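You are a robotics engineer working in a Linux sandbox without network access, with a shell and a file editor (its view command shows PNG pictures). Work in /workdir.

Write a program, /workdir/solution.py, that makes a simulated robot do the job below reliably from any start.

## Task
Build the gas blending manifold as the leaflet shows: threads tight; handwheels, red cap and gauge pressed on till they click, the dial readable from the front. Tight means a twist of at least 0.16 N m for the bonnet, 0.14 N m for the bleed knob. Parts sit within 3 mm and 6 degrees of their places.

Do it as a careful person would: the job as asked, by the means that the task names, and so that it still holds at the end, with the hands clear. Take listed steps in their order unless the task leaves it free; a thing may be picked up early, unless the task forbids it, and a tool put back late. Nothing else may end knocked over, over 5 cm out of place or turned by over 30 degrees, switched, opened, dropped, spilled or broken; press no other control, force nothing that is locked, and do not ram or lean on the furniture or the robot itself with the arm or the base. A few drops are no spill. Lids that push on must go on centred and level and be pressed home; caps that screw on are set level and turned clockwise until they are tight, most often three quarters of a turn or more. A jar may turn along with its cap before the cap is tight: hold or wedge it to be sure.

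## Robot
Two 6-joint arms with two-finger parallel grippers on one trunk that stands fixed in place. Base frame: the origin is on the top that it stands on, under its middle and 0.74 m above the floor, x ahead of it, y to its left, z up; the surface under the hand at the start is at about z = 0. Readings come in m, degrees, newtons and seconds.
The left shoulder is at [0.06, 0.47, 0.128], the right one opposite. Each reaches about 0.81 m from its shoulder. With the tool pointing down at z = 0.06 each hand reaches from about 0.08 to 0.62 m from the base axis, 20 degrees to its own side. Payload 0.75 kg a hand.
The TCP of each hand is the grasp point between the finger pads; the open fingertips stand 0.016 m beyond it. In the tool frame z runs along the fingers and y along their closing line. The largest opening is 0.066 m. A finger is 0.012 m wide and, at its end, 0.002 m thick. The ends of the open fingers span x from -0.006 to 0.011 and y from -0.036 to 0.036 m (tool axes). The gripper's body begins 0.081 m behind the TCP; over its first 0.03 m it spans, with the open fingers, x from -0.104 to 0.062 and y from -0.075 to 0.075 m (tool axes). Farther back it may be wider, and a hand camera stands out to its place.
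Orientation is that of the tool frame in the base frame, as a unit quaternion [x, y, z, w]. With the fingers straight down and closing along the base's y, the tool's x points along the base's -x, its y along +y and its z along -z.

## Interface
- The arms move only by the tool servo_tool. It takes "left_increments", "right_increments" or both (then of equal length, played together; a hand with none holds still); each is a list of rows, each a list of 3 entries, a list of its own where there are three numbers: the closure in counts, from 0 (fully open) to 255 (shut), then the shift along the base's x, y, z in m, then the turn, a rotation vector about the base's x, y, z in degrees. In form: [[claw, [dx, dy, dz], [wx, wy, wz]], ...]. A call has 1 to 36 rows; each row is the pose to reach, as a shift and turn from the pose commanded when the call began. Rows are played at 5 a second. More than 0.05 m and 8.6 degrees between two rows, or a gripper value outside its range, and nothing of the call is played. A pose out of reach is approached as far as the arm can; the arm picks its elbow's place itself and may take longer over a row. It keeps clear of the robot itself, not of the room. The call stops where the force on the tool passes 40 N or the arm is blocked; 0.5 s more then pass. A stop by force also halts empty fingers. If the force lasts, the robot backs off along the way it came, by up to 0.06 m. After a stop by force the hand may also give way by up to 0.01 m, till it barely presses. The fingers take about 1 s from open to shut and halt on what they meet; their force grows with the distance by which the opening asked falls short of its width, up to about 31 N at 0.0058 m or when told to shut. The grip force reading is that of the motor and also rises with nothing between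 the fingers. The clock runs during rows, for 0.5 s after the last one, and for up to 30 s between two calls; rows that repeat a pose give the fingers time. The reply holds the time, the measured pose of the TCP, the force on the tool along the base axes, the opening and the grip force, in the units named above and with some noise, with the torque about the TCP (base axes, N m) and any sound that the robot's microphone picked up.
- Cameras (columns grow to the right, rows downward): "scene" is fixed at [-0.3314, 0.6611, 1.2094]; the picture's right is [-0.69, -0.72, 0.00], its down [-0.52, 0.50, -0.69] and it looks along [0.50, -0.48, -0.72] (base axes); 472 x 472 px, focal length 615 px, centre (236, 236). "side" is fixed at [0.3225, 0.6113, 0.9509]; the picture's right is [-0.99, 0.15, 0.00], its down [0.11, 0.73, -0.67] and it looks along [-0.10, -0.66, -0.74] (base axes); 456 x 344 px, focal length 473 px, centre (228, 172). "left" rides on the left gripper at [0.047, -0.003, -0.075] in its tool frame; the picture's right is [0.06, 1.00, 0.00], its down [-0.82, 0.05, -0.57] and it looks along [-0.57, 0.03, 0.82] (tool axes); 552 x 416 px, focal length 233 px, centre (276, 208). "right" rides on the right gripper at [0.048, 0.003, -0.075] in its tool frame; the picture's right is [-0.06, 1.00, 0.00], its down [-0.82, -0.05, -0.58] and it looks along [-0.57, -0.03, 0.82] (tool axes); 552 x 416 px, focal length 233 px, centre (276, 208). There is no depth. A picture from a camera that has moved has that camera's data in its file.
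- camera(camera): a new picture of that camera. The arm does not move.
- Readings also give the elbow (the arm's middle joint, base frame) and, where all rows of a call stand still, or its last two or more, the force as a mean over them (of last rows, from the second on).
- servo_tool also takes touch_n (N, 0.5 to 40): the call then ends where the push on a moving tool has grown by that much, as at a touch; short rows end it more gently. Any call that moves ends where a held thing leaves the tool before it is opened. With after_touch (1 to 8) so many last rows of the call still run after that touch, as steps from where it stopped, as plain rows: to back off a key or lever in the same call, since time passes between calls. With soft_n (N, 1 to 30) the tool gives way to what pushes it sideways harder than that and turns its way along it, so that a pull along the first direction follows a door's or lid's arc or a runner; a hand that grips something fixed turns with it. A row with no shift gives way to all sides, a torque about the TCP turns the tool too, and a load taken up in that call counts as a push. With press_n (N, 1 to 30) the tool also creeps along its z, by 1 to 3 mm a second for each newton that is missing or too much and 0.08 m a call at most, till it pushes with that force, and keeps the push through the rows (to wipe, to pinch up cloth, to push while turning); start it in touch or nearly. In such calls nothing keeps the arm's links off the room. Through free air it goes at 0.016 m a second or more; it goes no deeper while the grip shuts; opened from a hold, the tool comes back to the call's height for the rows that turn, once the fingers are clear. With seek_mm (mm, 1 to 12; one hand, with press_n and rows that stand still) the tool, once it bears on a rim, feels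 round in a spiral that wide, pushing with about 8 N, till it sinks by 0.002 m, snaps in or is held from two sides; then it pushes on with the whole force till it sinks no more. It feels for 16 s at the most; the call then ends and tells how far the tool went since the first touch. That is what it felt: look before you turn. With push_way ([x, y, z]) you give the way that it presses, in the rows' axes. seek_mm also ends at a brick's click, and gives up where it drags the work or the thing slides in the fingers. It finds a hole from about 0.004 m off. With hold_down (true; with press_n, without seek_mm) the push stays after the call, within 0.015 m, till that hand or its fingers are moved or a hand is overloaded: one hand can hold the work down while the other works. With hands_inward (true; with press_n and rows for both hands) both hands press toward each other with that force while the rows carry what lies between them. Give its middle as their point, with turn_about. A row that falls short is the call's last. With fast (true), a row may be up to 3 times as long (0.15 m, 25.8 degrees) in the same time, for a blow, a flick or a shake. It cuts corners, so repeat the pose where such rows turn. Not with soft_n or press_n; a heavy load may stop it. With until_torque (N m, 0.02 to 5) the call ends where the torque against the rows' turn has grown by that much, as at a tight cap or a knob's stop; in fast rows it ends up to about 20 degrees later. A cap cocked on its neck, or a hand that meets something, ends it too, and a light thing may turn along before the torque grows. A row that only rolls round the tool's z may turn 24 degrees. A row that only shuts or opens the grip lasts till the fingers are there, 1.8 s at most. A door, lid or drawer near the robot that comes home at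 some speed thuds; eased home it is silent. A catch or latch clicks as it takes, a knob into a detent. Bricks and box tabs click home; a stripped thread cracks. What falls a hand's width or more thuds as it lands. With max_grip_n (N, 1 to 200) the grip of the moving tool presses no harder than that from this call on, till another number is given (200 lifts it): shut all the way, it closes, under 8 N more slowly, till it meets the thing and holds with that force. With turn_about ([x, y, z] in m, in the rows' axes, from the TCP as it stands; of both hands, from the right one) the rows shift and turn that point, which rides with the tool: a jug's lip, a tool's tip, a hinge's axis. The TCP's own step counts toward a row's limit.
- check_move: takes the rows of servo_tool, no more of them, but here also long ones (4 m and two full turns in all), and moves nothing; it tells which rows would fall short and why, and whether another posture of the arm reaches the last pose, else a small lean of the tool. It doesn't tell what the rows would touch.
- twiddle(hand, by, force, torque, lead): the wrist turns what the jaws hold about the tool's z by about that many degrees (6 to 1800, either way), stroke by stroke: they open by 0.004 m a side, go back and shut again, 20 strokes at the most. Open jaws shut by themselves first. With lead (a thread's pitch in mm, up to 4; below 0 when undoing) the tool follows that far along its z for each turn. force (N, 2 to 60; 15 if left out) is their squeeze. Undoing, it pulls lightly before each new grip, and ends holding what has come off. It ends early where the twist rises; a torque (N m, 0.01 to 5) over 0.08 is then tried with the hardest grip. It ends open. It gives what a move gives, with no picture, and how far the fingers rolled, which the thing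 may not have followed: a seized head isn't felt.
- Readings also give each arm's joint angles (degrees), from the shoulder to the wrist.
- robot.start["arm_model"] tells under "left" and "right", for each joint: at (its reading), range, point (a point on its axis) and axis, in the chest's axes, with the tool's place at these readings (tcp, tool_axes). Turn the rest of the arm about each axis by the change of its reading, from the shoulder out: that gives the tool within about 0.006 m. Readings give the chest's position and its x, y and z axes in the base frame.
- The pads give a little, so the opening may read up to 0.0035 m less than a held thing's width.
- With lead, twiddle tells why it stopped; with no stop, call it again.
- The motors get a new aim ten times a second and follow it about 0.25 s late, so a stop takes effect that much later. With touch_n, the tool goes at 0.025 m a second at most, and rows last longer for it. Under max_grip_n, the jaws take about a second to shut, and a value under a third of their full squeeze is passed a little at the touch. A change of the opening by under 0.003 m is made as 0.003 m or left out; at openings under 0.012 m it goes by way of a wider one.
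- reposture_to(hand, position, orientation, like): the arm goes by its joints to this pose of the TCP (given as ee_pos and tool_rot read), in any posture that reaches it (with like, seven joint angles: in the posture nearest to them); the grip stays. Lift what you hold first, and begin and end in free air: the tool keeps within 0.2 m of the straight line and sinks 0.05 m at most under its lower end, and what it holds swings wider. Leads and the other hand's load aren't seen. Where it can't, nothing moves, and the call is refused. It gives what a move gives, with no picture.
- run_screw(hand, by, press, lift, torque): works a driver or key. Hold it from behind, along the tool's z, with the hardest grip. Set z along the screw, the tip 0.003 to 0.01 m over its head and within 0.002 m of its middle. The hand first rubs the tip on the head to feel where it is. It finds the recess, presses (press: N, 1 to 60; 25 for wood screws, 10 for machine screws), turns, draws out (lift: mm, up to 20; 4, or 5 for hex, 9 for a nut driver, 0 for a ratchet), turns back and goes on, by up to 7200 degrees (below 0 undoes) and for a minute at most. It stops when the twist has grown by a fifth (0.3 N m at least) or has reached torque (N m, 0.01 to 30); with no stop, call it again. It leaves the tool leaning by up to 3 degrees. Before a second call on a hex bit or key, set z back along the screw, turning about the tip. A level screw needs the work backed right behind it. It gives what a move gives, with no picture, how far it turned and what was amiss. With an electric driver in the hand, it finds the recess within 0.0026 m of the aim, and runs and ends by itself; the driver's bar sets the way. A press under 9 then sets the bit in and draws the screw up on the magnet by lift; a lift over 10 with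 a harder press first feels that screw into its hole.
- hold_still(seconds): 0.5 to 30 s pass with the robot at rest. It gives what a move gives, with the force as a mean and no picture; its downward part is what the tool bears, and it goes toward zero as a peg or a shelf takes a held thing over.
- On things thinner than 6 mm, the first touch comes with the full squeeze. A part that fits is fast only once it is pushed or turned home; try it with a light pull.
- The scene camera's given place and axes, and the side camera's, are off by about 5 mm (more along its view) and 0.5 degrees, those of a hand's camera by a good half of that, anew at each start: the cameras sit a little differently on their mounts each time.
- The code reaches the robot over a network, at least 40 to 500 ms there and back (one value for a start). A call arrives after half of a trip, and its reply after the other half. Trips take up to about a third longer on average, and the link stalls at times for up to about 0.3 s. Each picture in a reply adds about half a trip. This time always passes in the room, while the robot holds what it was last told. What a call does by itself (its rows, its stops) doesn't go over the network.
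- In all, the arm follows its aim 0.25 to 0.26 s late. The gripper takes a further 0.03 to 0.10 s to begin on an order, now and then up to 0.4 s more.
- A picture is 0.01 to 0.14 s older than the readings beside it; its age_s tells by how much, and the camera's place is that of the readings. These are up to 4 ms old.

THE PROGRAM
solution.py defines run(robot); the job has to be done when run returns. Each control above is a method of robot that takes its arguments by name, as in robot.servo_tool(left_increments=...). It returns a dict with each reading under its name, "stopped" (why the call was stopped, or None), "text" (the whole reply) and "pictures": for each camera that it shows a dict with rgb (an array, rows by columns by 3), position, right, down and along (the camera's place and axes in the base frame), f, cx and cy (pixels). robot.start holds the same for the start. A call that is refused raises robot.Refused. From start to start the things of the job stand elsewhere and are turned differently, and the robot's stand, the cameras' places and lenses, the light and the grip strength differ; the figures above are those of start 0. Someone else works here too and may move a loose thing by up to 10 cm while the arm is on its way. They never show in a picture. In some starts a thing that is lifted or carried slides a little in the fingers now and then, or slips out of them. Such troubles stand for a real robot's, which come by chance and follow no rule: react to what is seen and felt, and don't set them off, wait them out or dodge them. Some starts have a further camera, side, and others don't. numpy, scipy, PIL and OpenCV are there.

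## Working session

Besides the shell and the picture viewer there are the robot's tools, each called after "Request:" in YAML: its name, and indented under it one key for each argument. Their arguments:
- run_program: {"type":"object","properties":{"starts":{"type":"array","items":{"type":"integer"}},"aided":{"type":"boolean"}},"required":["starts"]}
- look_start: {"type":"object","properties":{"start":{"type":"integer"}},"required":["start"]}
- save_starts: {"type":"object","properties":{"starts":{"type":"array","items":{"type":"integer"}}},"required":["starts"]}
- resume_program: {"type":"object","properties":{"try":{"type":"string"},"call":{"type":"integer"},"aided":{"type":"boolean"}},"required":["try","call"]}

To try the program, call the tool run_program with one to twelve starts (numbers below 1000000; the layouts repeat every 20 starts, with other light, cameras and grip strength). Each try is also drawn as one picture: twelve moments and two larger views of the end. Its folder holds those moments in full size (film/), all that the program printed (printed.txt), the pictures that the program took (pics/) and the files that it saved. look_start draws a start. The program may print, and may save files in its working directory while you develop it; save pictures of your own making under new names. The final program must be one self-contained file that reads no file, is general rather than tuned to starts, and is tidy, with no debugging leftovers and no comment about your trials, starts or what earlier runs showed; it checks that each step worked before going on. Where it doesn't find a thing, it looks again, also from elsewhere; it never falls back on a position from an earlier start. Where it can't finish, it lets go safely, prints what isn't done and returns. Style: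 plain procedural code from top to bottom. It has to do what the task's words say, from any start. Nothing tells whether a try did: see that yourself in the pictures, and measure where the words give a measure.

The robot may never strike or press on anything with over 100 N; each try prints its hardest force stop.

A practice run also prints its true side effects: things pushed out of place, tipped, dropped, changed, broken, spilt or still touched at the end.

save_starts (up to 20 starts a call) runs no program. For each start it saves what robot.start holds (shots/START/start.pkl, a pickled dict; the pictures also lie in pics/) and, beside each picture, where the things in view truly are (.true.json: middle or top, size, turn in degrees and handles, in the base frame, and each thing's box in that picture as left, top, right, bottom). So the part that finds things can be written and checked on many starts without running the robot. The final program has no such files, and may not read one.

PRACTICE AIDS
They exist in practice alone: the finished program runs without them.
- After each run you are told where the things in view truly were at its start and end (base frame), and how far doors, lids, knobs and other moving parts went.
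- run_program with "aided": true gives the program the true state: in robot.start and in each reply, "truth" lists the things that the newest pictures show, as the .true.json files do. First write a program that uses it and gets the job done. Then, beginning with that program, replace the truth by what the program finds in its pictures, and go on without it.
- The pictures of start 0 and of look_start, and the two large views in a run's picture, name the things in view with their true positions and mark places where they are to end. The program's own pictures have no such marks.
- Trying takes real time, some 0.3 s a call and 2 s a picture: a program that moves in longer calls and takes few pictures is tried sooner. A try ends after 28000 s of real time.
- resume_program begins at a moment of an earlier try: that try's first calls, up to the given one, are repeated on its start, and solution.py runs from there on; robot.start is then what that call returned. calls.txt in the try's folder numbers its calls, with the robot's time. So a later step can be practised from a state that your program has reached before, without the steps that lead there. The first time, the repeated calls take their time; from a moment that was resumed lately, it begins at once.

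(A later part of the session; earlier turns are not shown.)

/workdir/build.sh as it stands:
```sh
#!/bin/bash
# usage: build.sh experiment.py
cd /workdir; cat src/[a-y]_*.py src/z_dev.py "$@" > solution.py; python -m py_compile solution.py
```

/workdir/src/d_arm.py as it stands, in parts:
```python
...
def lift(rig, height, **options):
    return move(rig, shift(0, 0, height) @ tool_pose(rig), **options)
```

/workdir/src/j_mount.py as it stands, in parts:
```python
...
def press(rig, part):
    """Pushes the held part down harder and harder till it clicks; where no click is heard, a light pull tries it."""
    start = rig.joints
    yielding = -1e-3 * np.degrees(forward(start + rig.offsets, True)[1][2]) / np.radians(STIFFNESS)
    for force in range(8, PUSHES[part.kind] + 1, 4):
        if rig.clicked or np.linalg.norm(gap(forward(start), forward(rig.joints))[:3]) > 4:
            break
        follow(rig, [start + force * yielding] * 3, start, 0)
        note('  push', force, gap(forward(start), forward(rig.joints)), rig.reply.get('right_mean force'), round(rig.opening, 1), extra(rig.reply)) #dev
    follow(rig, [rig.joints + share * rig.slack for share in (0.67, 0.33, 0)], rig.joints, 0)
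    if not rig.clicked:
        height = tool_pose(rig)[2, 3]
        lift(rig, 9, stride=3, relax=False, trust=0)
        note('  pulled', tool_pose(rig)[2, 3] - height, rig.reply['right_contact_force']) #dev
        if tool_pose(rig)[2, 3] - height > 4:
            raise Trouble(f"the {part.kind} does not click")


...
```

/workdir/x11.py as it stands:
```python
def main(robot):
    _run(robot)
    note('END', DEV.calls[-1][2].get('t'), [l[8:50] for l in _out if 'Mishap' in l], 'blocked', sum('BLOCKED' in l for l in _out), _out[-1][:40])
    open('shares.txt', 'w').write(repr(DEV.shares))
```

Request:
run_program:
  starts: [23,22]

```text
start 23: the program ran to its end; ended at 204 s after 154 calls; force stops 0; side effects: none; picture: runs/031_start23/film.png
truly, at the start (base frame, m): manifold block middle [0.316, -0.244, 0.033], turned -77.0 degrees; valve seat middle [0.248, 0.1, 0.017], turned -90.0 degrees; valve stem middle [0.306, 0.1, 0.024], turned -90.0 degrees; stem packing middle [0.366, 0.1, 0.02], turned -90.0 degrees; valve seat middle [0.248, 0.045, 0.017], turned -90.0 degrees; valve stem middle [0.306, 0.045, 0.024], turned -90.0 degrees; stem packing middle [0.366, 0.045, 0.02], turned -90.0 degrees; valve seat middle [0.248, -0.01, 0.017], turned -90.0 degrees; valve stem middle [0.306, -0.01, 0.024], turned -90.0 degrees; stem packing middle [0.366, -0.01, 0.02], turned -90.0 degrees; bonnet middle [0.248, -0.473, 0.025], turned -90.0 degrees; black handwheel middle [0.312, -0.535, 0.018], turned -90.0 degrees; bonnet middle [0.248, -0.535, 0.025], turned -90.0 degrees; green handwheel middle [0.312, -0.597, 0.018], turned -90.0 degrees; bonnet middle [0.248, -0.597, 0.025], turned -90.0 degrees; orange handwheel middle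 [0.312, -0.473, 0.018], turned -90.0 degrees
truly, at the end (base frame, m): manifold block middle [0.314, -0.245, 0.033], turned -77.0 degrees; valve seat middle [0.248, 0.1, 0.017], turned -90.0 degrees; valve stem middle [0.306, 0.1, 0.024], turned -90.0 degrees; stem packing middle [0.366, 0.1, 0.02], turned -90.0 degrees; valve seat middle [0.248, 0.045, 0.017], turned -90.0 degrees; valve stem middle [0.306, 0.045, 0.024], turned -90.0 degrees; stem packing middle [0.366, 0.045, 0.02], turned -90.0 degrees; valve seat middle [0.248, -0.01, 0.017], turned -90.0 degrees; valve stem middle [0.306, -0.01, 0.024], turned -90.0 degrees; stem packing middle [0.366, -0.01, 0.02], turned -90.0 degrees; bonnet middle [0.248, -0.473, 0.025], turned -90.0 degrees; black handwheel middle [0.312, -0.535, 0.018], turned -90.0 degrees; bonnet middle [0.248, -0.535, 0.025], turned -90.0 degrees; green handwheel middle [0.312, -0.597, 0.018], turned -90.0 degrees; bonnet middle [0.248, -0.597, 0.025], turned -90.0 degrees; orange handwheel middle [0.312, -0.473, 0.018], turned -90.0 degrees
[154 v38] END 203.5 ['dropped.', 'dropped.', 'the gauge does not click.'] blocked 0 The manifold is built. real time 536

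start 22: the program ran to its end; ended at 268 s after 169 calls; force stops 0; side effects: none; picture: runs/031_start22/film.png
truly, at the start (base frame, m): manifold block middle [0.294, -0.24, 0.033], turned -94.0 degrees; valve seat middle [0.248, 0.1, 0.017], turned -90.0 degrees; valve stem middle [0.306, 0.1, 0.024], turned -90.0 degrees; stem packing middle [0.366, 0.1, 0.02], turned -90.0 degrees; valve seat middle [0.248, 0.045, 0.017], turned -90.0 degrees; valve stem middle [0.306, 0.045, 0.024], turned -90.0 degrees; stem packing middle [0.366, 0.045, 0.02], turned -90.0 degrees; valve seat middle [0.248, -0.01, 0.017], turned -90.0 degrees; valve stem middle [0.306, -0.01, 0.024], turned -90.0 degrees; stem packing middle [0.366, -0.01, 0.02], turned -90.0 degrees; bonnet middle [0.248, -0.473, 0.025], turned -90.0 degrees; black handwheel middle [0.312, -0.535, 0.018], turned -90.0 degrees; bonnet middle [0.248, -0.535, 0.025], turned -90.0 degrees; green handwheel middle [0.312, -0.597, 0.018], turned -90.0 degrees; bonnet middle [0.248, -0.597, 0.025], turned -90.0 degrees; orange handwheel middle [0.312, -0.473, 0.018], turned -90.0 degrees
truly, at the end (base frame, m): manifold block middle [0.291, -0.24, 0.033], turned -93.0 degrees; valve seat middle [0.248, 0.1, 0.017], turned -90.0 degrees; valve stem middle [0.306, 0.1, 0.024], turned -90.0 degrees; stem packing middle [0.366, 0.1, 0.02], turned -90.0 degrees; valve seat middle [0.248, 0.045, 0.017], turned -90.0 degrees; valve stem middle [0.306, 0.045, 0.024], turned -90.0 degrees; stem packing middle [0.366, 0.045, 0.02], turned -90.0 degrees; valve seat middle [0.248, -0.01, 0.017], turned -90.0 degrees; valve stem middle [0.306, -0.01, 0.024], turned -90.0 degrees; stem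 packing middle [0.366, -0.01, 0.02], turned -90.0 degrees; bonnet middle [0.248, -0.473, 0.025], turned -90.0 degrees; black handwheel middle [0.312, -0.535, 0.018], turned -90.0 degrees; bonnet middle [0.248, -0.535, 0.025], turned -90.0 degrees; green handwheel middle [0.312, -0.597, 0.018], turned -90.0 degrees; bonnet middle [0.248, -0.597, 0.025], turned -90.0 degrees; orange handwheel middle [0.312, -0.473, 0.018], turned -90.0 degrees
[169 v39] END 267.8 ['dropped.', 'dropped.', 'the gauge does not click.'] blocked 3 The manifold is built. real time 706
```

```bash
cd /workdir; for s in 23 22; do echo "## $s"; grep -E "=====|push|pulled|PASSED|Mishap|SABOT|click hid|  fit (cap|gauge)|BLOCK|closed|in hand|spotted" runs/031_start$s/dev.txt | cut -c1-170; done
```

```text
## 23
[14 v6] ===== cap 143.0 t 26.6
[18 v8]   fit cap 0.71/72 [-0.07 -0.07 -0.   -0.03 -0.09  0.  ] 
[20 v9]   fit cap 0.74/72 [ 0.06  0.2  -0.01 -0.01 -0.05 -0.  ] 
[22] t=38.8 closed pos [414.5    9.12  34.39] F [-2.42, -3.22, -0.39] M [0.13, -0.21, 0.06] w 13.0 27.0 
[23 v10] in hand [ 0.61  0.    0.03 -0.    0.25  0.01] 53.26396186421201
[35 v12] SABOTAGE
Mishap: dropped.
[39 v13]   fit cap 0.00/69 [-0.  0.  0.  0.  0. -0.] 
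[42 v14]   fit cap 0.64/64 [-0.32 -0.14  0.   -0.03  0.17 -0.  ] 
[46 v16]   fit cap 0.68/71 [ 0.19  0.16  0.01 -0.06 -0.01  0.  ] 
[48 v17]   fit cap 0.68/72 [ 0.09  0.03  0.01 -0.    0.02 -0.  ] 
[50] t=74.7 closed pos [ 286.75 -105.36   79.09] F [-0.68, -0.56, -0.57] M [-0.18, 0.03, 0.04] w 15.4 26.8 
[51 v18] in hand [ 0.45 -0.    0.28 -0.   -0.11 -0.43] 45.44703886860512
[65 v20] (click hidden)
[65 v20] PASSED cap 0 [-0.59  0.26 51.71]
[66 v20]   push 8 [-0.   -0.3  -0.   -0.01  0.18 -0.28] [1.39, 1.02, 4.64] 15.4 
[67 v20]   push 12 [ 0.   -0.3   0.    0.    0.15 -0.24] [3.17, 5.37, 6.58] 15.4 
[68 v20]   push 16 [ 0.1  -0.4  -0.1  -0.09  0.23 -0.02] [4.76, 8.17, 10.11] 15.4 
[70 v20]   pulled 0.14080421322358916 [0.5, 1.3, -15.1]
[73 v21]   fit cap 0.77/71 [-0.18 -0.16  0.04 -0.88  0.05 -0.  ] 
[73 v21] ===== gauge -139.0 t 97.7
[78 v23]   fit gauge 0.85/291 [-0.05 -0.01 -0.02  0.26  0.02  0.  ] 0
[80 v24]   fit gauge 0.84/288 [-0.02 -0.01 -0.04 -0.05 -0.    0.  ] 0
[82] t=114.9 closed pos [ 393.29 -530.28   54.24] F [3.19, -0.56, -0.01] M [-0.04, 0.27, 0.04] w 48.6 27.1 
[83 v25]   fit gauge 0.71/286 [ 0.1  -0.01 -0.01  0.    0.01  0.  ] -90
[83 v25] in hand [ 0.22  0.   -0.6  -0.    0.07  0.46] 89.53954051421428
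[86 v26]   fit gauge 0.67/286 [ 0.11 -0.   -0.16  0.   -0.08  0.  ] -90
[88 v27]   fit gauge 0.66/286 [ 0.01 -0.   -0.    0.   -0.03  0.  ] -90
[94 v27] SABOTAGE
Mishap: dropped.
[98 v28]   fit gauge 0.00/292 [ 0.02  0.01 -0.    0.    0.   -0.  ] 4
[101 v29]   fit gauge 0.67/292 [-0.88 -0.33  0.05  0.05 -0.64 -0.  ] -1
[105 v31]   fit gauge 0.69/292 [ 0.02 -0.14  0.04  0.52 -0.07  0.  ] 0
[107 v32]   fit gauge 0.72/288 [ 0.05 -0.15 -0.01  0.13  0.13  0.  ] 0
[109] t=153.8 closed pos [ 352.25 -375.15   99.37] F [0.65, 0.12, -0.17] M [0.06, -0.14, -0.06] w 48.6 26.8 
[110 v33]   fit gauge 0.59/286 [ 0.09 -0.    0.01  0.   -0.   -0.  ] -90
[110 v33] in hand [ 0.37  0.   -0.63 -0.    0.21  0.07] 89.93162433808348
[113 v34]   fit gauge 0.67/286 [-0.05 -0.    0.2   0.   -0.18 -0.  ] -90
[115 v35]   fit gauge 0.67/286 [ 0.03 -0.   -0.05  0.   -0.05 -0.  ] -90
[123 v35] PASSED gauge 0 [-0.74  0.07 52.63]
[124 v35]   push 8 [-0.2  -0.   -0.3   0.09 -0.07 -0.  ] [2.07, -0.1, 8.72] 48.6 
[126 v35]   pulled 7.533632229216408 [-0.1, -0.5, -7.6]
Mishap: the gauge does not click.
[129 v36]   fit gauge 0.67/286 [-0.03 -0.    0.06  0.    0.04  0.  ] -90
[131 v37]   fit gauge 0.67/286 [ 0.01 -0.   -0.04  0.   -0.02 -0.  ] -90
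[139 v37] PASSED gauge 0 [-0.53  0.   52.63]
[140 v37]   push 8 [ 0.1   0.   -0.1   0.02 -0.16  0.  ] [1.82, -0.27, 10.62] 48.6 
[141 v37]   push 12 [ 0.   -0.1  -0.2   0.02 -0.16  0.  ] [3.2, 0.89, 12.51] 48.6 
[142 v37]   push 16 [-0.1  -0.1  -0.2  -0.05 -0.25  0.  ] [1.34, -0.08, 14.08] 48.6 
[143 v37]   push 20 [-0.4  -0.1  -0.2  -0.05 -0.25  0.  ] [3.89, 0.84, 17.44] 48.6 
[144 v37] (click hidden)
[144 v37]   push 24 [-0.5  -0.8  -1.1  -0.03 -0.41  0.  ] [5.07, 1.07, 20.4] 48.6 heard: snap
[145 v37]   push 28 [-0.5  -0.8  -1.1  -0.03 -0.41  0.  ] [5.29, 1.26, 22.95] 48.6 
[146 v37]   push 32 [-0.5  -0.8  -1.2   0.06 -0.48  0.  ] [5.72, 1.81, 27.51] 48.6 
[147 v37]   push 36 [-0.7  -0.9  -1.6   0.06 -0.48  0.  ] [8.38, 1.69, 29.1] 48.6 
[148 v37]   push 40 [-0.5  -0.7  -3.    0.08 -0.64  0.01] [10.21, 2.41, 29.52] 48.6 
[150 v37]   pulled 0.5397395774839424 [3.1, 1.3, -20.1]
[153 v38]   fit gauge 0.72/291 [ 0.   -0.17  0.11  0.73 -0.04 -0.  ] 0
## 22
[16 v7] ===== cap 143.0 t 33.8
[20 v9]   fit cap 0.76/70 [ 0.13  0.18  0.   -0.01 -0.06 -0.  ] 
[22 v10]   fit cap 0.83/72 [ 0.03  0.02  0.01 -0.01  0.01  0.  ] 
[25] t=50.7 closed pos [413.24   7.45  34.79] F [1.59, 1.61, 0.55] M [-0.16, 0.09, -0.01] w 12.5 32.6 
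[26 v11] in hand [ 0.46 -0.   -0.08  0.    0.36 -0.28] 54.111352341513594
[40 v13] SABOTAGE
Mishap: dropped.
[44 v14]   fit cap 0.00/69 [-0.  0. -0.  0.  0. -0.] 
[47 v15]   fit cap 0.72/63 [-0.27  0.75  0.01 -0.11  0.11 -0.  ] 
[51 v17]   fit cap 0.63/71 [-0.09 -0.23  0.   -0.06 -0.03  0.  ] 
[53 v18]   fit cap 0.62/72 [ 0.02 -0.64  0.01 -0.02  0.02 -0.  ] 
[55] t=97.0 closed pos [304.15 -99.44  79.13] F [1.28, 1.06, -0.49] M [-0.16, 0.16, -0.03] w 15.3 32.9 
[56 v19] in hand [ 0.9   0.   -0.21  0.   -0.23  0.2 ] 60.45709421337085
[70 v21] PASSED cap 0 [ 0.71  0.03 52.75]
[71 v21] (click hidden)
[71 v21]   push 8 [-0.3  -0.5  -1.   -0.06  0.24 -0.02] [3.53, 6.43, 3.49] 15.3 heard: snap
[72 v21]   push 12 [-0.3  -0.5  -1.   -0.    0.14 -0.13] [4.2, 5.08, 7.95] 15.3 
[73 v21]   push 16 [-0.3  -0.6  -1.1  -0.11  0.11 -0.16] [4.79, 8.37, 12.3] 15.3 
[75 v21]   pulled 0.012669925055519116 [-0.3, 1.1, -15.6]
[78 v22]   fit cap 0.80/72 [-0.17 -0.07 -0.03  0.01  0.21  0.  ] 
[78 v22] ===== gauge -139.0 t 126.7
[83 v24]   fit gauge 0.93/291 [-0.01 -0.01 -0.01  0.   -0.06 -0.  ] 0
[85 v25]   fit gauge 0.88/289 [-0.03 -0.   -0.04 -0.13 -0.06  0.  ] 0
[88] t=148.4 closed pos [ 390.85 -528.33   55.27] F [3.86, -0.75, 0.31] M [-0.03, -0.27, 0.01] w 48.4 32.9 
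[89 v26]   fit gauge 0.75/288 [-0.02  0.    0.01  0.    0.    0.  ] -90
[89 v26] in hand [ 0.01  0.    0.18  0.   -0.04  0.2 ] 89.80343508187894
[92 v27]   fit gauge 0.75/288 [0.   0.   0.08 0.   0.11 0.  ] -90
[94 v28]   fit gauge 0.71/288 [-0.01 -0.   -0.03  0.    0.09  0.  ] -90
[101 v28] SABOTAGE
Mishap: dropped.
[105 v29]   fit gauge 0.01/291 [ 0.2  -0.03  0.   -0.   -0.    0.  ] 2
[108 v30]   fit gauge 0.80/291 [-0.92 -0.19  0.04  0.2  -0.47  0.  ] -1
[112 v32]   fit gauge 0.80/291 [ 0.07 -0.09  0.03  0.15  0.07 -0.  ] 0
[114 v33]   fit gauge 0.75/289 [ 0.04 -0.05 -0.03 -0.16  0.14  0.  ] 1
[116] t=196.0 closed pos [ 287.03 -374.45  100.19] F [3.68, 1.75, -0.29] M [-0.02, -0.19, 0.04] w 48.4 32.5 
[117 v34]   fit gauge 0.66/285 [-0.22 -0.    0.   -0.    0.01 -0.  ] -89
[117 v34] in hand [ 0.67 -0.   -0.7   0.    0.21 -0.08] -269.9224139854758
[120 v35]   fit gauge 0.76/285 [-0.06 -0.    0.18 -0.    0.08 -0.  ] -89
[122 v36]   fit gauge 0.71/285 [ 0.04 -0.   -0.11 -0.   -0.01 -0.  ] -89
[130 v36] PASSED gauge 0 [-0.37  0.45 52.61]
[131 v36]   push 8 [0. 0. 0. 0. 0. 0.] [0.66, -1.04, 11.7] 48.4 
[133 v36]   pulled 7.478007032142983 [-1.2, -0.9, -7.1]
Mishap: the gauge does not click.
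[136 v37]   fit gauge 0.75/285 [-0.03 -0.    0.07 -0.    0.07 -0.  ] -89
[138 v38]   fit gauge 0.71/285 [ 0.02 -0.   -0.04 -0.   -0.03 -0.  ] -89
[142 v38] BLOCKED gauge [-0.24  0.51 63.07] aim [0. 0.]
[144 v38] BLOCKED gauge [ 2.02 -0.53 64.58] aim [ 0.6 -0.2]
[148 v38] BLOCKED gauge [-0.5   0.12 62.95] aim [ 0.4 -0.4]
[154 v38] PASSED gauge 3 [-0.45  0.42 52.47]
[155 v38] (click hidden)
[155 v38]   push 8 [-0.4 -0.1 -0.9 -0.  -0.  -0. ] [-4.25, -3.25, 13.66] 48.4 heard: snap
[156 v38]   push 12 [-0.4 -0.2 -0.9 -0.   0.  -0. ] [-1.72, -2.29, 16.49] 48.4 
[157 v38]   push 16 [-0.5 -0.2 -0.9 -0.   0.  -0. ] [0.58, -1.39, 17.23] 48.4 
[158 v38]   push 20 [-0.5 -0.3 -0.9  0.   0.   0. ] [1.08, -1.09, 20.21] 48.4 
[159 v38]   push 24 [-0.4  -0.3  -1.   -0.   -0.16 -0.16] [0.19, -1.53, 26.19] 48.4 
[160 v38]   push 28 [-0.4  -0.6  -1.2  -0.   -0.16 -0.16] [1.94, -1.19, 31.5] 48.4 
[161 v38]   push 32 [-0.4  -0.5  -1.3  -0.   -0.16 -0.16] [2.68, 0.34, 32.52] 48.4 
[162 v38]   push 36 [-0.5  -0.3  -2.    0.08 -0.25 -0.16] [1.74, 0.62, 35.32] 48.4 
[163 v38]   push 40 [-0.6  -0.4  -2.3   0.08 -0.41 -0.16] [4.37, 1.04, 34.89] 48.4 
[165 v38]   pulled 2.1557031348750684 [3.3, 2.7, -22.7]
[168 v39]   fit gauge 0.80/292 [-0.03 -0.01 -0.24  0.26  0.05 -0.  ] -1
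```

View /workdir/runs/031_start22/film.png

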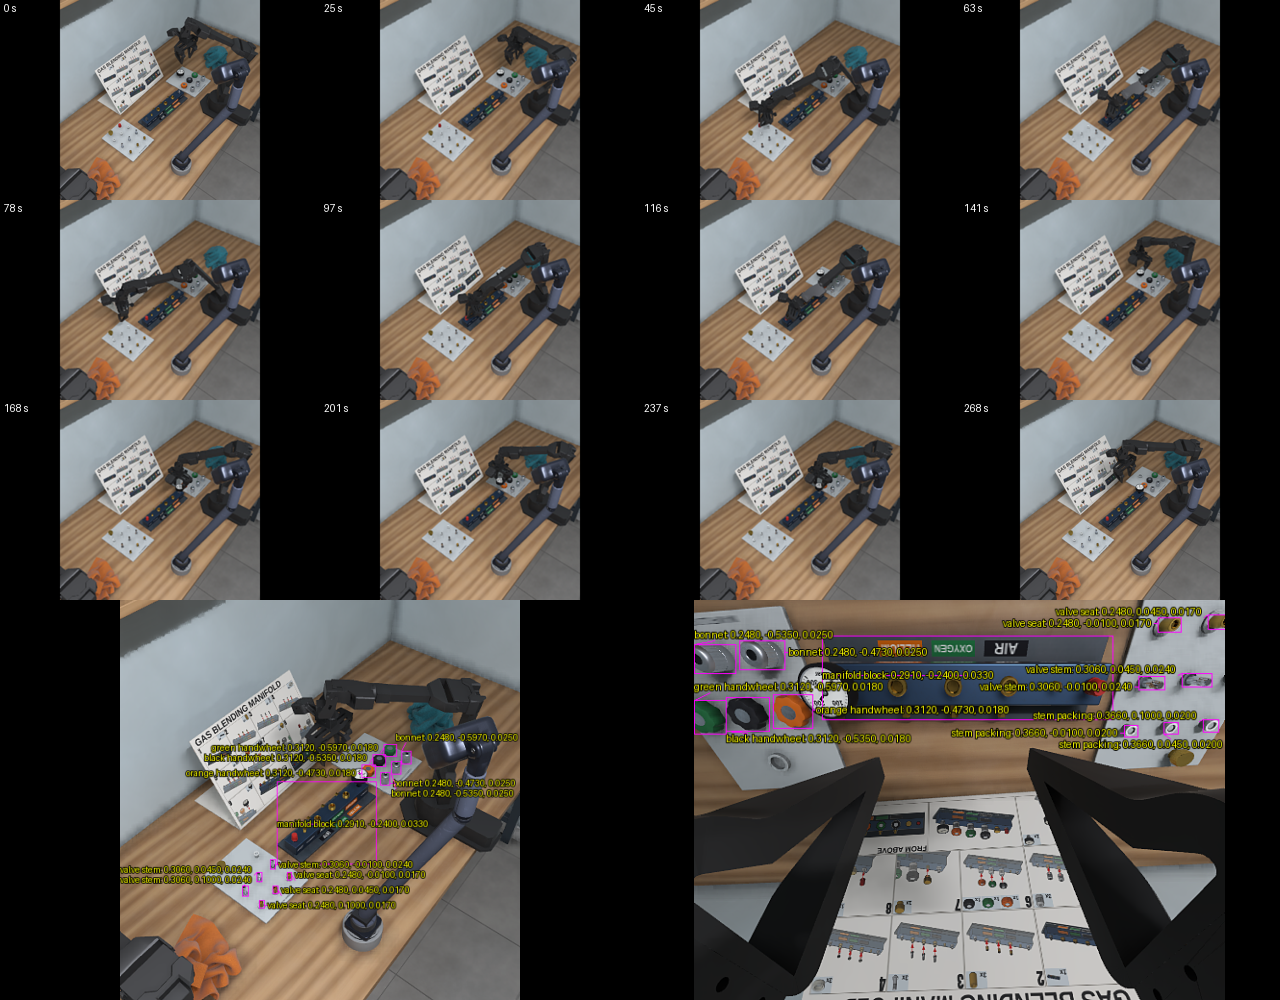

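```bash
cd /workdir && python - <<'E'
def sub(path, old, new):
    s=open(path).read(); assert s.count(old)==1,(path,old,s.count(old)); open(path,'w').write(s.replace(old,new))
sub('src/j_mount.py','lift(rig, 9, stride=3, relax=False, trust=0)','lift(rig, 5.5, stride=1.5, relax=False, trust=0)')
sub('src/j_mount.py','- height > 4:','- height > 2:')
E
./build.sh x11.py; rm -rf src_032; cp -r src src_032; free -m; df -h . | tail -1
```

```text
               total        used        free      shared  buff/cache   available
Mem:            3984         393        3500          13         324        3591
Swap:              0           0           0
/dev/vda        252G  9.6G   72G  12% /
```

Request:
run_program:
  starts: [26,27,28,29,30,31]

```text
start 26: the program ran to its end; ended at 1273 s after 713 calls; force stops 0; side effects: none; picture: runs/032_start26/film.png
truly, at the start (base frame, m): manifold block middle [0.326, -0.249, 0.033], turned -89.0 degrees; valve seat middle [0.248, 0.1, 0.017], turned -90.0 degrees; valve stem middle [0.306, 0.1, 0.024], turned -90.0 degrees; stem packing middle [0.366, 0.1, 0.02], turned -90.0 degrees; valve seat middle [0.248, 0.045, 0.017], turned -90.0 degrees; valve stem middle [0.306, 0.045, 0.024], turned -90.0 degrees; stem packing middle [0.366, 0.045, 0.02], turned -90.0 degrees; valve seat middle [0.248, -0.01, 0.017], turned -90.0 degrees; valve stem middle [0.306, -0.01, 0.024], turned -90.0 degrees; stem packing middle [0.366, -0.01, 0.02], turned -90.0 degrees; bonnet middle [0.248, -0.473, 0.025], turned -90.0 degrees; black handwheel middle [0.312, -0.535, 0.018], turned -90.0 degrees; bonnet middle [0.248, -0.535, 0.025], turned -90.0 degrees; green handwheel middle [0.312, -0.597, 0.018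], turned -90.0 degrees; bonnet middle [0.248, -0.597, 0.025], turned -90.0 degrees; orange handwheel middle [0.312, -0.473, 0.018], turned -90.0 degrees
truly, at the end (base frame, m): manifold block middle [0.325, -0.249, 0.033], turned -89.0 degrees; bonnet middle [0.325, -0.201, 0.064], turned 46.0 degrees; black handwheel middle [0.325, -0.201, 0.093], turned -89.0 degrees; bonnet middle [0.326, -0.264, 0.064], turned 53.0 degrees; green handwheel middle [0.326, -0.264, 0.093], turned -89.0 degrees; bonnet middle [0.326, -0.327, 0.064], turned 53.0 degrees; orange handwheel middle [0.327, -0.327, 0.093], turned -88.0 degrees; bleed knob middle [0.324, -0.147, 0.058], turned -162.0 degrees; red outlet cap middle [0.323, -0.106, 0.062], turned -132.0 degrees; line gauge middle [0.327, -0.388, 0.074], turned -89.0 degrees; orange towel middle [0.247, 0.31, 0.019], its own corners [[0.218, 0.262, 0.003], [0.162, 0.346, 0.003], [0.197, 0.359, 0.04], [0.371, 0.226, 0.003]], 36% lying open; manifold leaflet middle [0.565, -0.268, 0.133], turned -85.0 degrees; manifold parts board middle [0.32, -0.535, 0.008], turned -90.0 degrees; valve parts board middle [0.321, 0.043, 0.01], turned -90.0 degrees
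[713 v135] END 1273.2 [] blocked 1 The manifold is built. real time 3834

start 27: the program ran to its end; ended at 1425 s after 755 calls; force stops 0; side effects: none; picture: runs/032_start27/film.png
truly, at the start (base frame, m): manifold block middle [0.323, -0.242, 0.033], turned -97.0 degrees; valve seat middle [0.248, 0.1, 0.017], turned -90.0 degrees; valve stem middle [0.306, 0.1, 0.024], turned -90.0 degrees; stem packing middle [0.366, 0.1, 0.02], turned -90.0 degrees; valve seat middle [0.248, 0.045, 0.017], turned -90.0 degrees; valve stem middle [0.306, 0.045, 0.024], turned -90.0 degrees; stem packing middle [0.366, 0.045, 0.02], turned -90.0 degrees; valve seat middle [0.248, -0.01, 0.017], turned -90.0 degrees; valve stem middle [0.306, -0.01, 0.024], turned -90.0 degrees; stem packing middle [0.366, -0.01, 0.02], turned -90.0 degrees; bonnet middle [0.248, -0.473, 0.025], turned -90.0 degrees; black handwheel middle [0.312, -0.535, 0.018], turned -90.0 degrees; bonnet middle [0.248, -0.535, 0.025], turned -90.0 degrees; green handwheel middle [0.312, -0.597, 0.018], turned -90.0 degrees; bonnet middle [0.248, -0.597, 0.025], turned -90.0 degrees; orange handwheel middle [0.312, -0.473, 0.018], turned -90.0 degrees
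truly, at the end (base frame, m): manifold block middle [0.323, -0.242, 0.033], turned -96.0 degrees; valve stem middle [0.314, -0.319, 0.08], turned -133.0 degrees; valve stem middle [0.322, -0.257, 0.08], turned -131.0 degrees; valve stem middle [0.329, -0.194, 0.08], turned -131.0 degrees; bonnet middle [0.328, -0.194, 0.064], turned 47.0 degrees; black handwheel middle [0.329, -0.194, 0.093], turned -97.0 degrees; bonnet middle [0.321, -0.257, 0.064], turned 45.0 degrees; green handwheel middle [0.322, -0.257, 0.093], turned -97.0 degrees; bonnet middle [0.314, -0.32, 0.064], turned 42.0 degrees; orange handwheel middle [0.314, -0.319, 0.093], turned -97.0 degrees; bleed knob middle [0.334, -0.141, 0.058], turned -165.0 degrees; red outlet cap middle [0.339, -0.1, 0.062], turned -137.0 degrees; line gauge middle [0.307, -0.38, 0.074], turned -97.0 degrees; manifold leaflet middle [0.561, -0.236, 0.133], turned -89.0 degrees; orange towel middle [0.247, 0.31, 0.019], its own corners [[0.218, 0.262, 0.003], [0.162, 0.346, 0.003], [0.197, 0.359, 0.04], [0.371, 0.226, 0.003]], 36% lying open; manifold parts board middle [0.32, -0.535, 0.008], turned -90.0 degrees
[755 v152] END 1424.8 ['the arm was stopped: stopped in row 5 (rig', 'the arm was stopped: stopped in row 6 (rig'] blocked 1 The manifold is built. real time 4182

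start 28: the program ran to its end; ended at 1458 s after 658 calls; force stops 0; side effects: blend outlet is still touched; picture: runs/032_start28/film.png
truly, at the start (base frame, m): manifold block middle [0.32, -0.238, 0.033], turned -102.0 degrees; valve seat middle [0.248, 0.1, 0.017], turned -90.0 degrees; valve stem middle [0.306, 0.1, 0.024], turned -90.0 degrees; stem packing middle [0.366, 0.1, 0.02], turned -90.0 degrees; valve seat middle [0.248, 0.045, 0.017], turned -90.0 degrees; valve stem middle [0.306, 0.045, 0.024], turned -90.0 degrees; stem packing middle [0.366, 0.045, 0.02], turned -90.0 degrees; valve seat middle [0.248, -0.01, 0.017], turned -90.0 degrees; valve stem middle [0.306, -0.01, 0.024], turned -90.0 degrees; stem packing middle [0.366, -0.01, 0.02], turned -90.0 degrees; bonnet middle [0.248, -0.473, 0.025], turned -90.0 degrees; black handwheel middle [0.312, -0.535, 0.018], turned -90.0 degrees; bonnet middle [0.248, -0.535, 0.025], turned -90.0 degrees; green handwheel middle [0.312, -0.597, 0.018], turned -90.0 degrees; bonnet middle [0.248, -0.597, 0.025], turned -90.0 degrees; orange handwheel middle [0.312, -0.473, 0.018], turned -90.0 degrees
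truly, at the end (base frame, m): manifold block middle [0.32, -0.238, 0.033], turned -102.0 degrees; valve seat middle [0.304, -0.315, 0.058], turned -143.0 degrees; valve stem middle [0.304, -0.315, 0.08], turned -138.0 degrees; stem packing middle [0.304, -0.315, 0.073], turned -132.0 degrees; valve seat middle [0.318, -0.253, 0.058], turned -141.0 degrees; valve stem middle [0.317, -0.253, 0.08], turned -135.0 degrees; stem packing middle [0.318, -0.253, 0.073], turned -131.0 degrees; valve seat middle [0.33, -0.191, 0.058], turned -139.0 degrees; valve stem middle [0.331, -0.191, 0.08], turned -139.0 degrees; stem packing middle [0.331, -0.191, 0.073], turned -128.0 degrees; bonnet middle [0.33, -0.191, 0.064], turned 41.0 degrees; black handwheel middle [0.331, -0.191, 0.093], turned -102.0 degrees; bonnet middle [0.317, -0.253, 0.064], turned 39.0 degrees; green handwheel middle [0.317, -0.253, 0.093], turned -102.0 degrees; bonnet middle [0.304, -0.315, 0.064], turned 38.0 degrees; orange handwheel middle [0.304, -0.315, 0.093], turned -102.0 degrees
- DEV.t0 > 4200: raise RuntimeError('dev time cap')
                                    ^^^^^^^^^^^^^^^^^^^^^^^^^^^^^^^^^^
RuntimeError: dev time cap
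 real time 4200

start 29: the program ran to its end; ended at 1169 s after 720 calls; force stops 0; side effects: none; picture: runs/032_start29/film.png
truly, at the start (base frame, m): manifold block middle [0.323, -0.247, 0.033], turned -85.0 degrees; valve seat middle [0.248, 0.1, 0.017], turned -90.0 degrees; valve stem middle [0.306, 0.1, 0.024], turned -90.0 degrees; valve seat middle [0.248, 0.045, 0.017], turned -90.0 degrees; valve stem middle [0.306, 0.045, 0.024], turned -90.0 degrees; valve seat middle [0.248, -0.01, 0.017], turned -90.0 degrees; valve stem middle [0.306, -0.01, 0.024], turned -90.0 degrees; stem packing middle [0.366, -0.01, 0.02], turned -90.0 degrees; bonnet middle [0.248, -0.473, 0.025], turned -90.0 degrees; black handwheel middle [0.312, -0.535, 0.018], turned -90.0 degrees; bonnet middle [0.248, -0.535, 0.025], turned -90.0 degrees; green handwheel middle [0.312, -0.597, 0.018], turned -90.0 degrees; bonnet middle [0.248, -0.597, 0.025], turned -90.0 degrees; orange handwheel middle [0.312, -0.473, 0.018], turned -90.0 degrees; bleed knob middle [0.412, 0.08, 0.019], turned -90.0 degrees; red outlet cap middle [0.412, 0.01, 0.017], turned -90.0 degrees
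truly, at the end (base frame, m): manifold block middle [0.323, -0.247, 0.033], turned -85.0 degrees; valve stem middle [0.329, -0.325, 0.08], turned -120.0 degrees; valve stem middle [0.324, -0.262, 0.08], turned -119.0 degrees; valve stem middle [0.319, -0.199, 0.08], turned -118.0 degrees; bonnet middle [0.319, -0.199, 0.064], turned 59.0 degrees; black handwheel middle [0.319, -0.199, 0.093], turned -88.0 degrees; bonnet middle [0.324, -0.262, 0.064], turned 57.0 degrees; green handwheel middle [0.324, -0.262, 0.093], turned -86.0 degrees; bonnet middle [0.329, -0.325, 0.064], turned 56.0 degrees; orange handwheel middle [0.329, -0.325, 0.093], turned -85.0 degrees; bleed knob middle [0.314, -0.145, 0.058], turned 114.0 degrees; red outlet cap middle [0.311, -0.104, 0.062], turned -125.0 degrees; line gauge middle [0.334, -0.385, 0.074], turned -85.0 degrees; orange towel middle [0.248, 0.31, 0.019], its own corners [[0.218, 0.262, 0.003], [0.162, 0.346, 0.003], [0.197, 0.359, 0.04], [0.371, 0.225, 0.003]], 36% lying open; manifold leaflet middle [0.569, -0.143, 0.133], turned -89.0 degrees; valve parts board middle [0.319, 0.045, 0.01], turned -90.0 degrees
[720 v134] END 1168.5 [] blocked 3 The manifold is built. real time 3443

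start 30: the program ran to its end; ended at 1406 s after 709 calls; force stops 0; side effects: none; picture: runs/032_start30/film.png
truly, at the start (base frame, m): manifold block middle [0.338, -0.253, 0.033], turned -94.0 degrees; valve seat middle [0.248, 0.1, 0.017], turned -90.0 degrees; valve stem middle [0.306, 0.1, 0.024], turned -90.0 degrees; stem packing middle [0.366, 0.1, 0.02], turned -90.0 degrees; valve seat middle [0.248, 0.045, 0.017], turned -90.0 degrees; valve stem middle [0.306, 0.045, 0.024], turned -90.0 degrees; stem packing middle [0.366, 0.045, 0.02], turned -90.0 degrees; valve seat middle [0.248, -0.01, 0.017], turned -90.0 degrees; valve stem middle [0.306, -0.01, 0.024], turned -90.0 degrees; stem packing middle [0.366, -0.01, 0.02], turned -90.0 degrees; bonnet middle [0.248, -0.473, 0.025], turned -90.0 degrees; black handwheel middle [0.312, -0.535, 0.018], turned -90.0 degrees; bonnet middle [0.248, -0.535, 0.025], turned -90.0 degrees; green handwheel middle [0.312, -0.597, 0.018], turned -90.0 degrees; bonnet middle [0.248, -0.597, 0.025], turned -90.0 degrees; orange handwheel middle [0.312, -0.473, 0.018], turned -90.0 degrees
truly, at the end (base frame, m): manifold block middle [0.337, -0.253, 0.033], turned -94.0 degrees; valve seat middle [0.331, -0.331, 0.058], turned -135.0 degrees; valve stem middle [0.331, -0.331, 0.08], turned -131.0 degrees; valve seat middle [0.336, -0.268, 0.058], turned -135.0 degrees; valve stem middle [0.336, -0.268, 0.08], turned -128.0 degrees; stem packing middle [0.335, -0.268, 0.073], turned -128.0 degrees; valve seat middle [0.34, -0.205, 0.058], turned -132.0 degrees; valve stem middle [0.341, -0.205, 0.08], turned -128.0 degrees; stem packing middle [0.34, -0.205, 0.073], turned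 -124.0 degrees; bonnet middle [0.34, -0.205, 0.064], turned 48.0 degrees; black handwheel middle [0.341, -0.205, 0.093], turned -95.0 degrees; bonnet middle [0.336, -0.268, 0.064], turned 47.0 degrees; green handwheel middle [0.336, -0.268, 0.093], turned -95.0 degrees; bonnet middle [0.331, -0.331, 0.064], turned 50.0 degrees; orange handwheel middle [0.331, -0.331, 0.093], turned -95.0 degrees; bleed knob middle [0.344, -0.151, 0.058], turned -148.0 degrees
[709 v134] END 1405.7 [] blocked 1 The manifold is built. real time 4120

start 31: the program ran to its end; ended at 1216 s after 716 calls; force stops 0; side effects: none; picture: runs/032_start31/film.png
truly, at the start (base frame, m): manifold block middle [0.296, -0.241, 0.033], turned -86.0 degrees; valve seat middle [0.248, 0.1, 0.017], turned -90.0 degrees; valve stem middle [0.306, 0.1, 0.024], turned -90.0 degrees; stem packing middle [0.366, 0.1, 0.02], turned -90.0 degrees; valve seat middle [0.248, 0.045, 0.017], turned -90.0 degrees; valve stem middle [0.306, 0.045, 0.024], turned -90.0 degrees; stem packing middle [0.366, 0.045, 0.02], turned -90.0 degrees; valve seat middle [0.248, -0.01, 0.017], turned -90.0 degrees; valve stem middle [0.306, -0.01, 0.024], turned -90.0 degrees; stem packing middle [0.366, -0.01, 0.02], turned -90.0 degrees; bonnet middle [0.248, -0.473, 0.025], turned -90.0 degrees; black handwheel middle [0.312, -0.535, 0.018], turned -90.0 degrees; bonnet middle [0.248, -0.535, 0.025], turned -90.0 degrees; green handwheel middle [0.312, -0.597, 0.018], turned -90.0 degrees; bonnet middle [0.248, -0.597, 0.025], turned -90.0 degrees; orange handwheel middle [0.312, -0.473, 0.018], turned -90.0 degrees
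truly, at the end (base frame, m): manifold block middle [0.294, -0.241, 0.033], turned -86.0 degrees; valve seat middle [0.3, -0.319, 0.058], turned -126.0 degrees; valve stem middle [0.3, -0.319, 0.08], turned -124.0 degrees; stem packing middle [0.3, -0.319, 0.073], turned -118.0 degrees; valve seat middle [0.296, -0.256, 0.058], turned -125.0 degrees; valve stem middle [0.296, -0.256, 0.08], turned -120.0 degrees; stem packing middle [0.295, -0.256, 0.073], turned -116.0 degrees; valve seat middle [0.291, -0.193, 0.058], turned -123.0 degrees; valve stem middle [0.292, -0.193, 0.08], turned -119.0 degrees; stem packing middle [0.291, -0.193, 0.073], turned -114.0 degrees; bonnet middle [0.291, -0.193, 0.064], turned 59.0 degrees; black handwheel middle [0.292, -0.193, 0.093], turned -85.0 degrees; bonnet middle [0.296, -0.256, 0.064], turned 60.0 degrees; green handwheel middle [0.296, -0.256, 0.093], turned -85.0 degrees; bonnet middle [0.3, -0.319, 0.064], turned 58.0 degrees; orange handwheel middle [0.3, -0.319, 0.093], turned -84.0 degrees
[716 v134] END 1215.9 [] blocked 1 The manifold is built. real time 3678
```

```bash
cd /workdir; for s in 27 28; do echo "## $s"; grep -n -E "Mishap" runs/032_start$s/dev.txt | cut -c1-250; done; grep -n "Mishap" -B14 -A6 runs/032_start27/dev.txt | cut -c1-200 | head -70; echo; tail -40 runs/032_start28/dev.txt | cut -c1-200
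```

```text
## 27
273:Mishap: the arm was stopped: stopped in row 5 (right hand): the held thing left the tool; the commanded pose is now the measured one.
640:Mishap: the arm was stopped: stopped in row 6 (right hand): the held thing left the tool; the commanded pose is now the measured one.
## 28
558:Mishap: the cap is not where it was.
259-[241 v69]   fit packing 0.69/75 [-0.13 -0.03 -0.98  0.57 -0.03  0.  ] 
260-checkpoint packing-78 call 241
261-[241 v69] ===== bonnet 48.0 t 354.6
262-[241 v69]   chose 0 of which risk 0 at [ 245.23 -473.73  178.  ] yaw -1 lean 0 [ -1. -33. 130.   0.  83.  -0.] 66
263-[244 v70] sight manifold mat 0.79/615 [ 0.2  -0.01  0.25  0.11 -0.3   0.02]
264-[244 v70]   chose 0 of which risk 0 at [ 251.33 -473.84   42.  ] yaw 0 lean 0 [ -1. -19. 148.   0.  51.  -1.] 44.8
265-[246 v71] sight manifold mat 0.75/476 [-0.34  0.27 -0.14  0.02 -0.33  0.03]
266-[246 v71]   fit bonnet 0.66/82 [-0.03 -0.1  -0.    0.06  0.05 -0.  ] 
267-[248 v72] sight manifold mat 0.72/385 [-0.07 -0.1  -0.1   0.04 -0.46  0.02]
268-[248 v72]   fit bonnet 0.62/83 [ 0.05 -0.01 -0.01 -0.09  0.13  0.  ] 
269-[249 v72]    at [-1.35  0.47  0.61  0.17  0.27  0.34]
270-[250] t=369.0 closed pos [ 250.68 -473.4    42.94] F [2.06, 0.06, 0.43] M [0.0, 0.14, -0.02] w 24.9 32.9 
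271-[251 v73]   fit bonnet 0.64/65 [-0.11  0.   -0.   -0.    0.01 -0.  ] 
272-[251 v73] in hand [-0.19  0.   -1.04  0.    0.2  -0.34] 0.607927659437209
273:Mishap: the arm was stopped: stopped in row 5 (right hand): the held thing left the tool; the commanded pose is now the measured one.
274-[254 v73]   chose 0 of which risk 0 at [ 263.91 -473.94  106.8 ] yaw -1 lean 0 [ -1. -25. 138.  -0.  67.   0.] 66
275-[256 v74] sight manifold mat 0.78/522 [ 0.31 -0.04  0.03 -0.03 -0.32 -0.06]
276-[256 v74]   fit bonnet 0.26/80 [ 0.19 -0.48  0.    0.04  0.   -0.  ] 
277-[256 v74]   chose 0 of which risk 0 at [ 238.2  -473.67  209.2 ] yaw -1 lean 0 [ -1. -35. 125.   0.  90.   0.] 66
278-[259 v75]   spotted [(0.66, [252.0, -476.0, 25.0], 0), (0.66, [252.0, -476.0, 25.0], 0), (0.62, [473.0, -433.0, 14.0], 90), (0.62, [473.0, -433.0, 14.0], 90), (0.57, [257.0, -482.0, 21.0], 90)]
279-[259 v75]   chose 0 of which risk 0 at [ 266.18 -476.78  106.5 ] yaw -2 lean 0 [ -2. -24. 138.  -0.  66.  -0.] 66
--
626-[704 v140]   fit cap 0.75/71 [-0.08 -0.07 -0.38 -0.38 -0.78 -0.  ] 
627-checkpoint cap143 call 704
628-[704 v140] ===== gauge -139.0 t 1341.2
629-[704 v140]   chose 0 of which risk 0 at [ 383.47 -534.91  178.  ] yaw -11 lean 0 [-11.  -5. 105.  -0.  80.  -0.] 66
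630-[707 v141] sight manifold mat 0.97/312 [ 0.28  0.35  0.73  0.05 -0.27 -0.09]
631-[707 v141]   chose 0 of which risk 0 at [ 388.58 -531.82   54.  ] yaw 90 lean 0 [ -11.    5.  119.    0.   56. -100.] 67.4
632-[709 v142] sight manifold mat 0.96/270 [0.03 0.2  0.08 0.45 0.03 0.19]
633-[709 v142]   fit gauge 0.88/291 [-0.04  0.01 -0.02  0.2  -0.03  0.  ] -1
634-[711 v143] sight manifold mat 0.95/247 [ 0.01  0.05  0.26  0.44 -0.09  0.02]
635-[711 v143]   fit gauge 0.84/289 [-0.02  0.01 -0.03 -0.09  0.01 -0.  ] 0
636-[712 v143]    at [ 0.06  0.36  0.75  0.26 -0.13 -0.16]
637-[713] t=1360.3 closed pos [ 388.89 -531.43   54.71] F [0.08, -0.17, 0.11] M [0.02, -0.09, -0.02] w 48.4 32.7 
638-[714 v144]   fit gauge 0.69/284 [ 0.32 -0.    0.03  0.    0.01 -0.  ] -91
639-[714 v144] in hand [-0.24 -0.   -0.42 -0.    0.11  0.33] 89.67476825651138
640:Mishap: the arm was stopped: stopped in row 6 (right hand): the held thing left the tool; the commanded pose is now the measured one.
641-[717 v144]   chose 0 of which risk 0 at [ 402.34 -537.99  124.8 ] yaw -11 lean 0 [-11.   1. 109.   0.  70.   0.] 66
642-[719 v145] sight manifold mat 0.76/163 [-0.48  0.06  0.34 -0.03 -0.08 -0.15]
643-[719 v145]   fit gauge 0.77/291 [-0.16  0.01 -0.04 -0.09 -0.42  0.  ] 1
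644-[719 v145]   chose 0 of which risk 0 at [ 383.42 -534.3   177.96] yaw -11 lean 0 [-11.  -5. 105.   0.  80.  -0.] 66
645-[722 v146] sight manifold mat 0.97/312 [ 0.39  0.08  0.5   0.02 -0.01 -0.04]
646-[722 v146]   chose 0 of which risk 0 at [ 388.23 -531.4    53.95] yaw 91 lean 0 [ -11.    5.  119.   -0.   55. -101.] 67.4

[649 v126]   chose 45 of which risk 0 at [359.7   28.09 170.91] yaw 59 lean 15 [59. 38. 45.  0. 82. -0.] 66
[652 v127] sight valve mat 0.79/263 [ 1.43  0.67  0.68  0.29 -0.29 -0.2 ]
[652 v127]   chose 0 of which risk 0 at [384.35  67.38  33.83] yaw 59 lean 30 [59. 42. 68. -0. 40.  0.] 33.0
[654 v128] sight valve mat 0.81/152 [-1.65  0.58  0.76  0.27 -0.22  0.37]
[654 v128]   fit cap 0.73/71 [-0.67 -1.55 -1.25  0.18 -0.16  0.  ] 
[656 v129] sight valve mat 0.79/109 [-0.94  0.28  1.18  0.32 -0.23  0.12]
[656 v129]   fit cap 0.81/72 [-0.43 -0.8   0.8   0.05  0.13 -0.  ] 
[657 v129]    at [ 0.89 -0.51  0.65 -0.05 -0.07 -0.61]
[658] t=1457.5 closed pos [381.07  65.56  34.86] F [-1.67, -2.78, 0.36] M [0.06, 0.01, -0.01] w 13.0 26.4 
Traceback (most recent call last):
  File "solution.py", line 1650, in run
    main(Logged(robot))
    ~~~~^^^^^^^^^^^^^^^
  File "solution.py", line 1667, in main
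    _run(robot)
    ~~~~^^^^^^^
  File "solution.py", line 1600, in run
    do_step(rig, *to_do[0][:2])
    ~~~~~~~^^^^^^^^^^^^^^^^^^^^
  File "solution.py", line 1574, in do_step
    return mount(rig, part, y)
  File "solution.py", line 1531, in mount
    take(rig, part)
    ~~~~^^^^^^^^^^^
  File "solution.py", line 1345, in take
    pick(rig, part)
    ~~~~^^^^^^^^^^^
  File "solution.py", line 1266, in pick
    track(rig, look(rig), part, [shift(x, 0, 0) for x in (0, -1.5, 1.5)],
               ~~~~^^^^^
  File "solution.py", line 1632, in look
    v = _look(rig); v['fits'] = []
  File "solution.py", line 635, in look
    view = make_view(rig.robot.camera(camera="right")["pictures"]["right"])
                     ~~~~~~~~~~~~~~~~^^^^^^^^^^^^^^^^
  File "solution.py", line 1625, in call
    if time.time() - DEV.t0 > 4200: raise RuntimeError('dev time cap')
                                    ^^^^^^^^^^^^^^^^^^^^^^^^^^^^^^^^^^
RuntimeError: dev time cap
```

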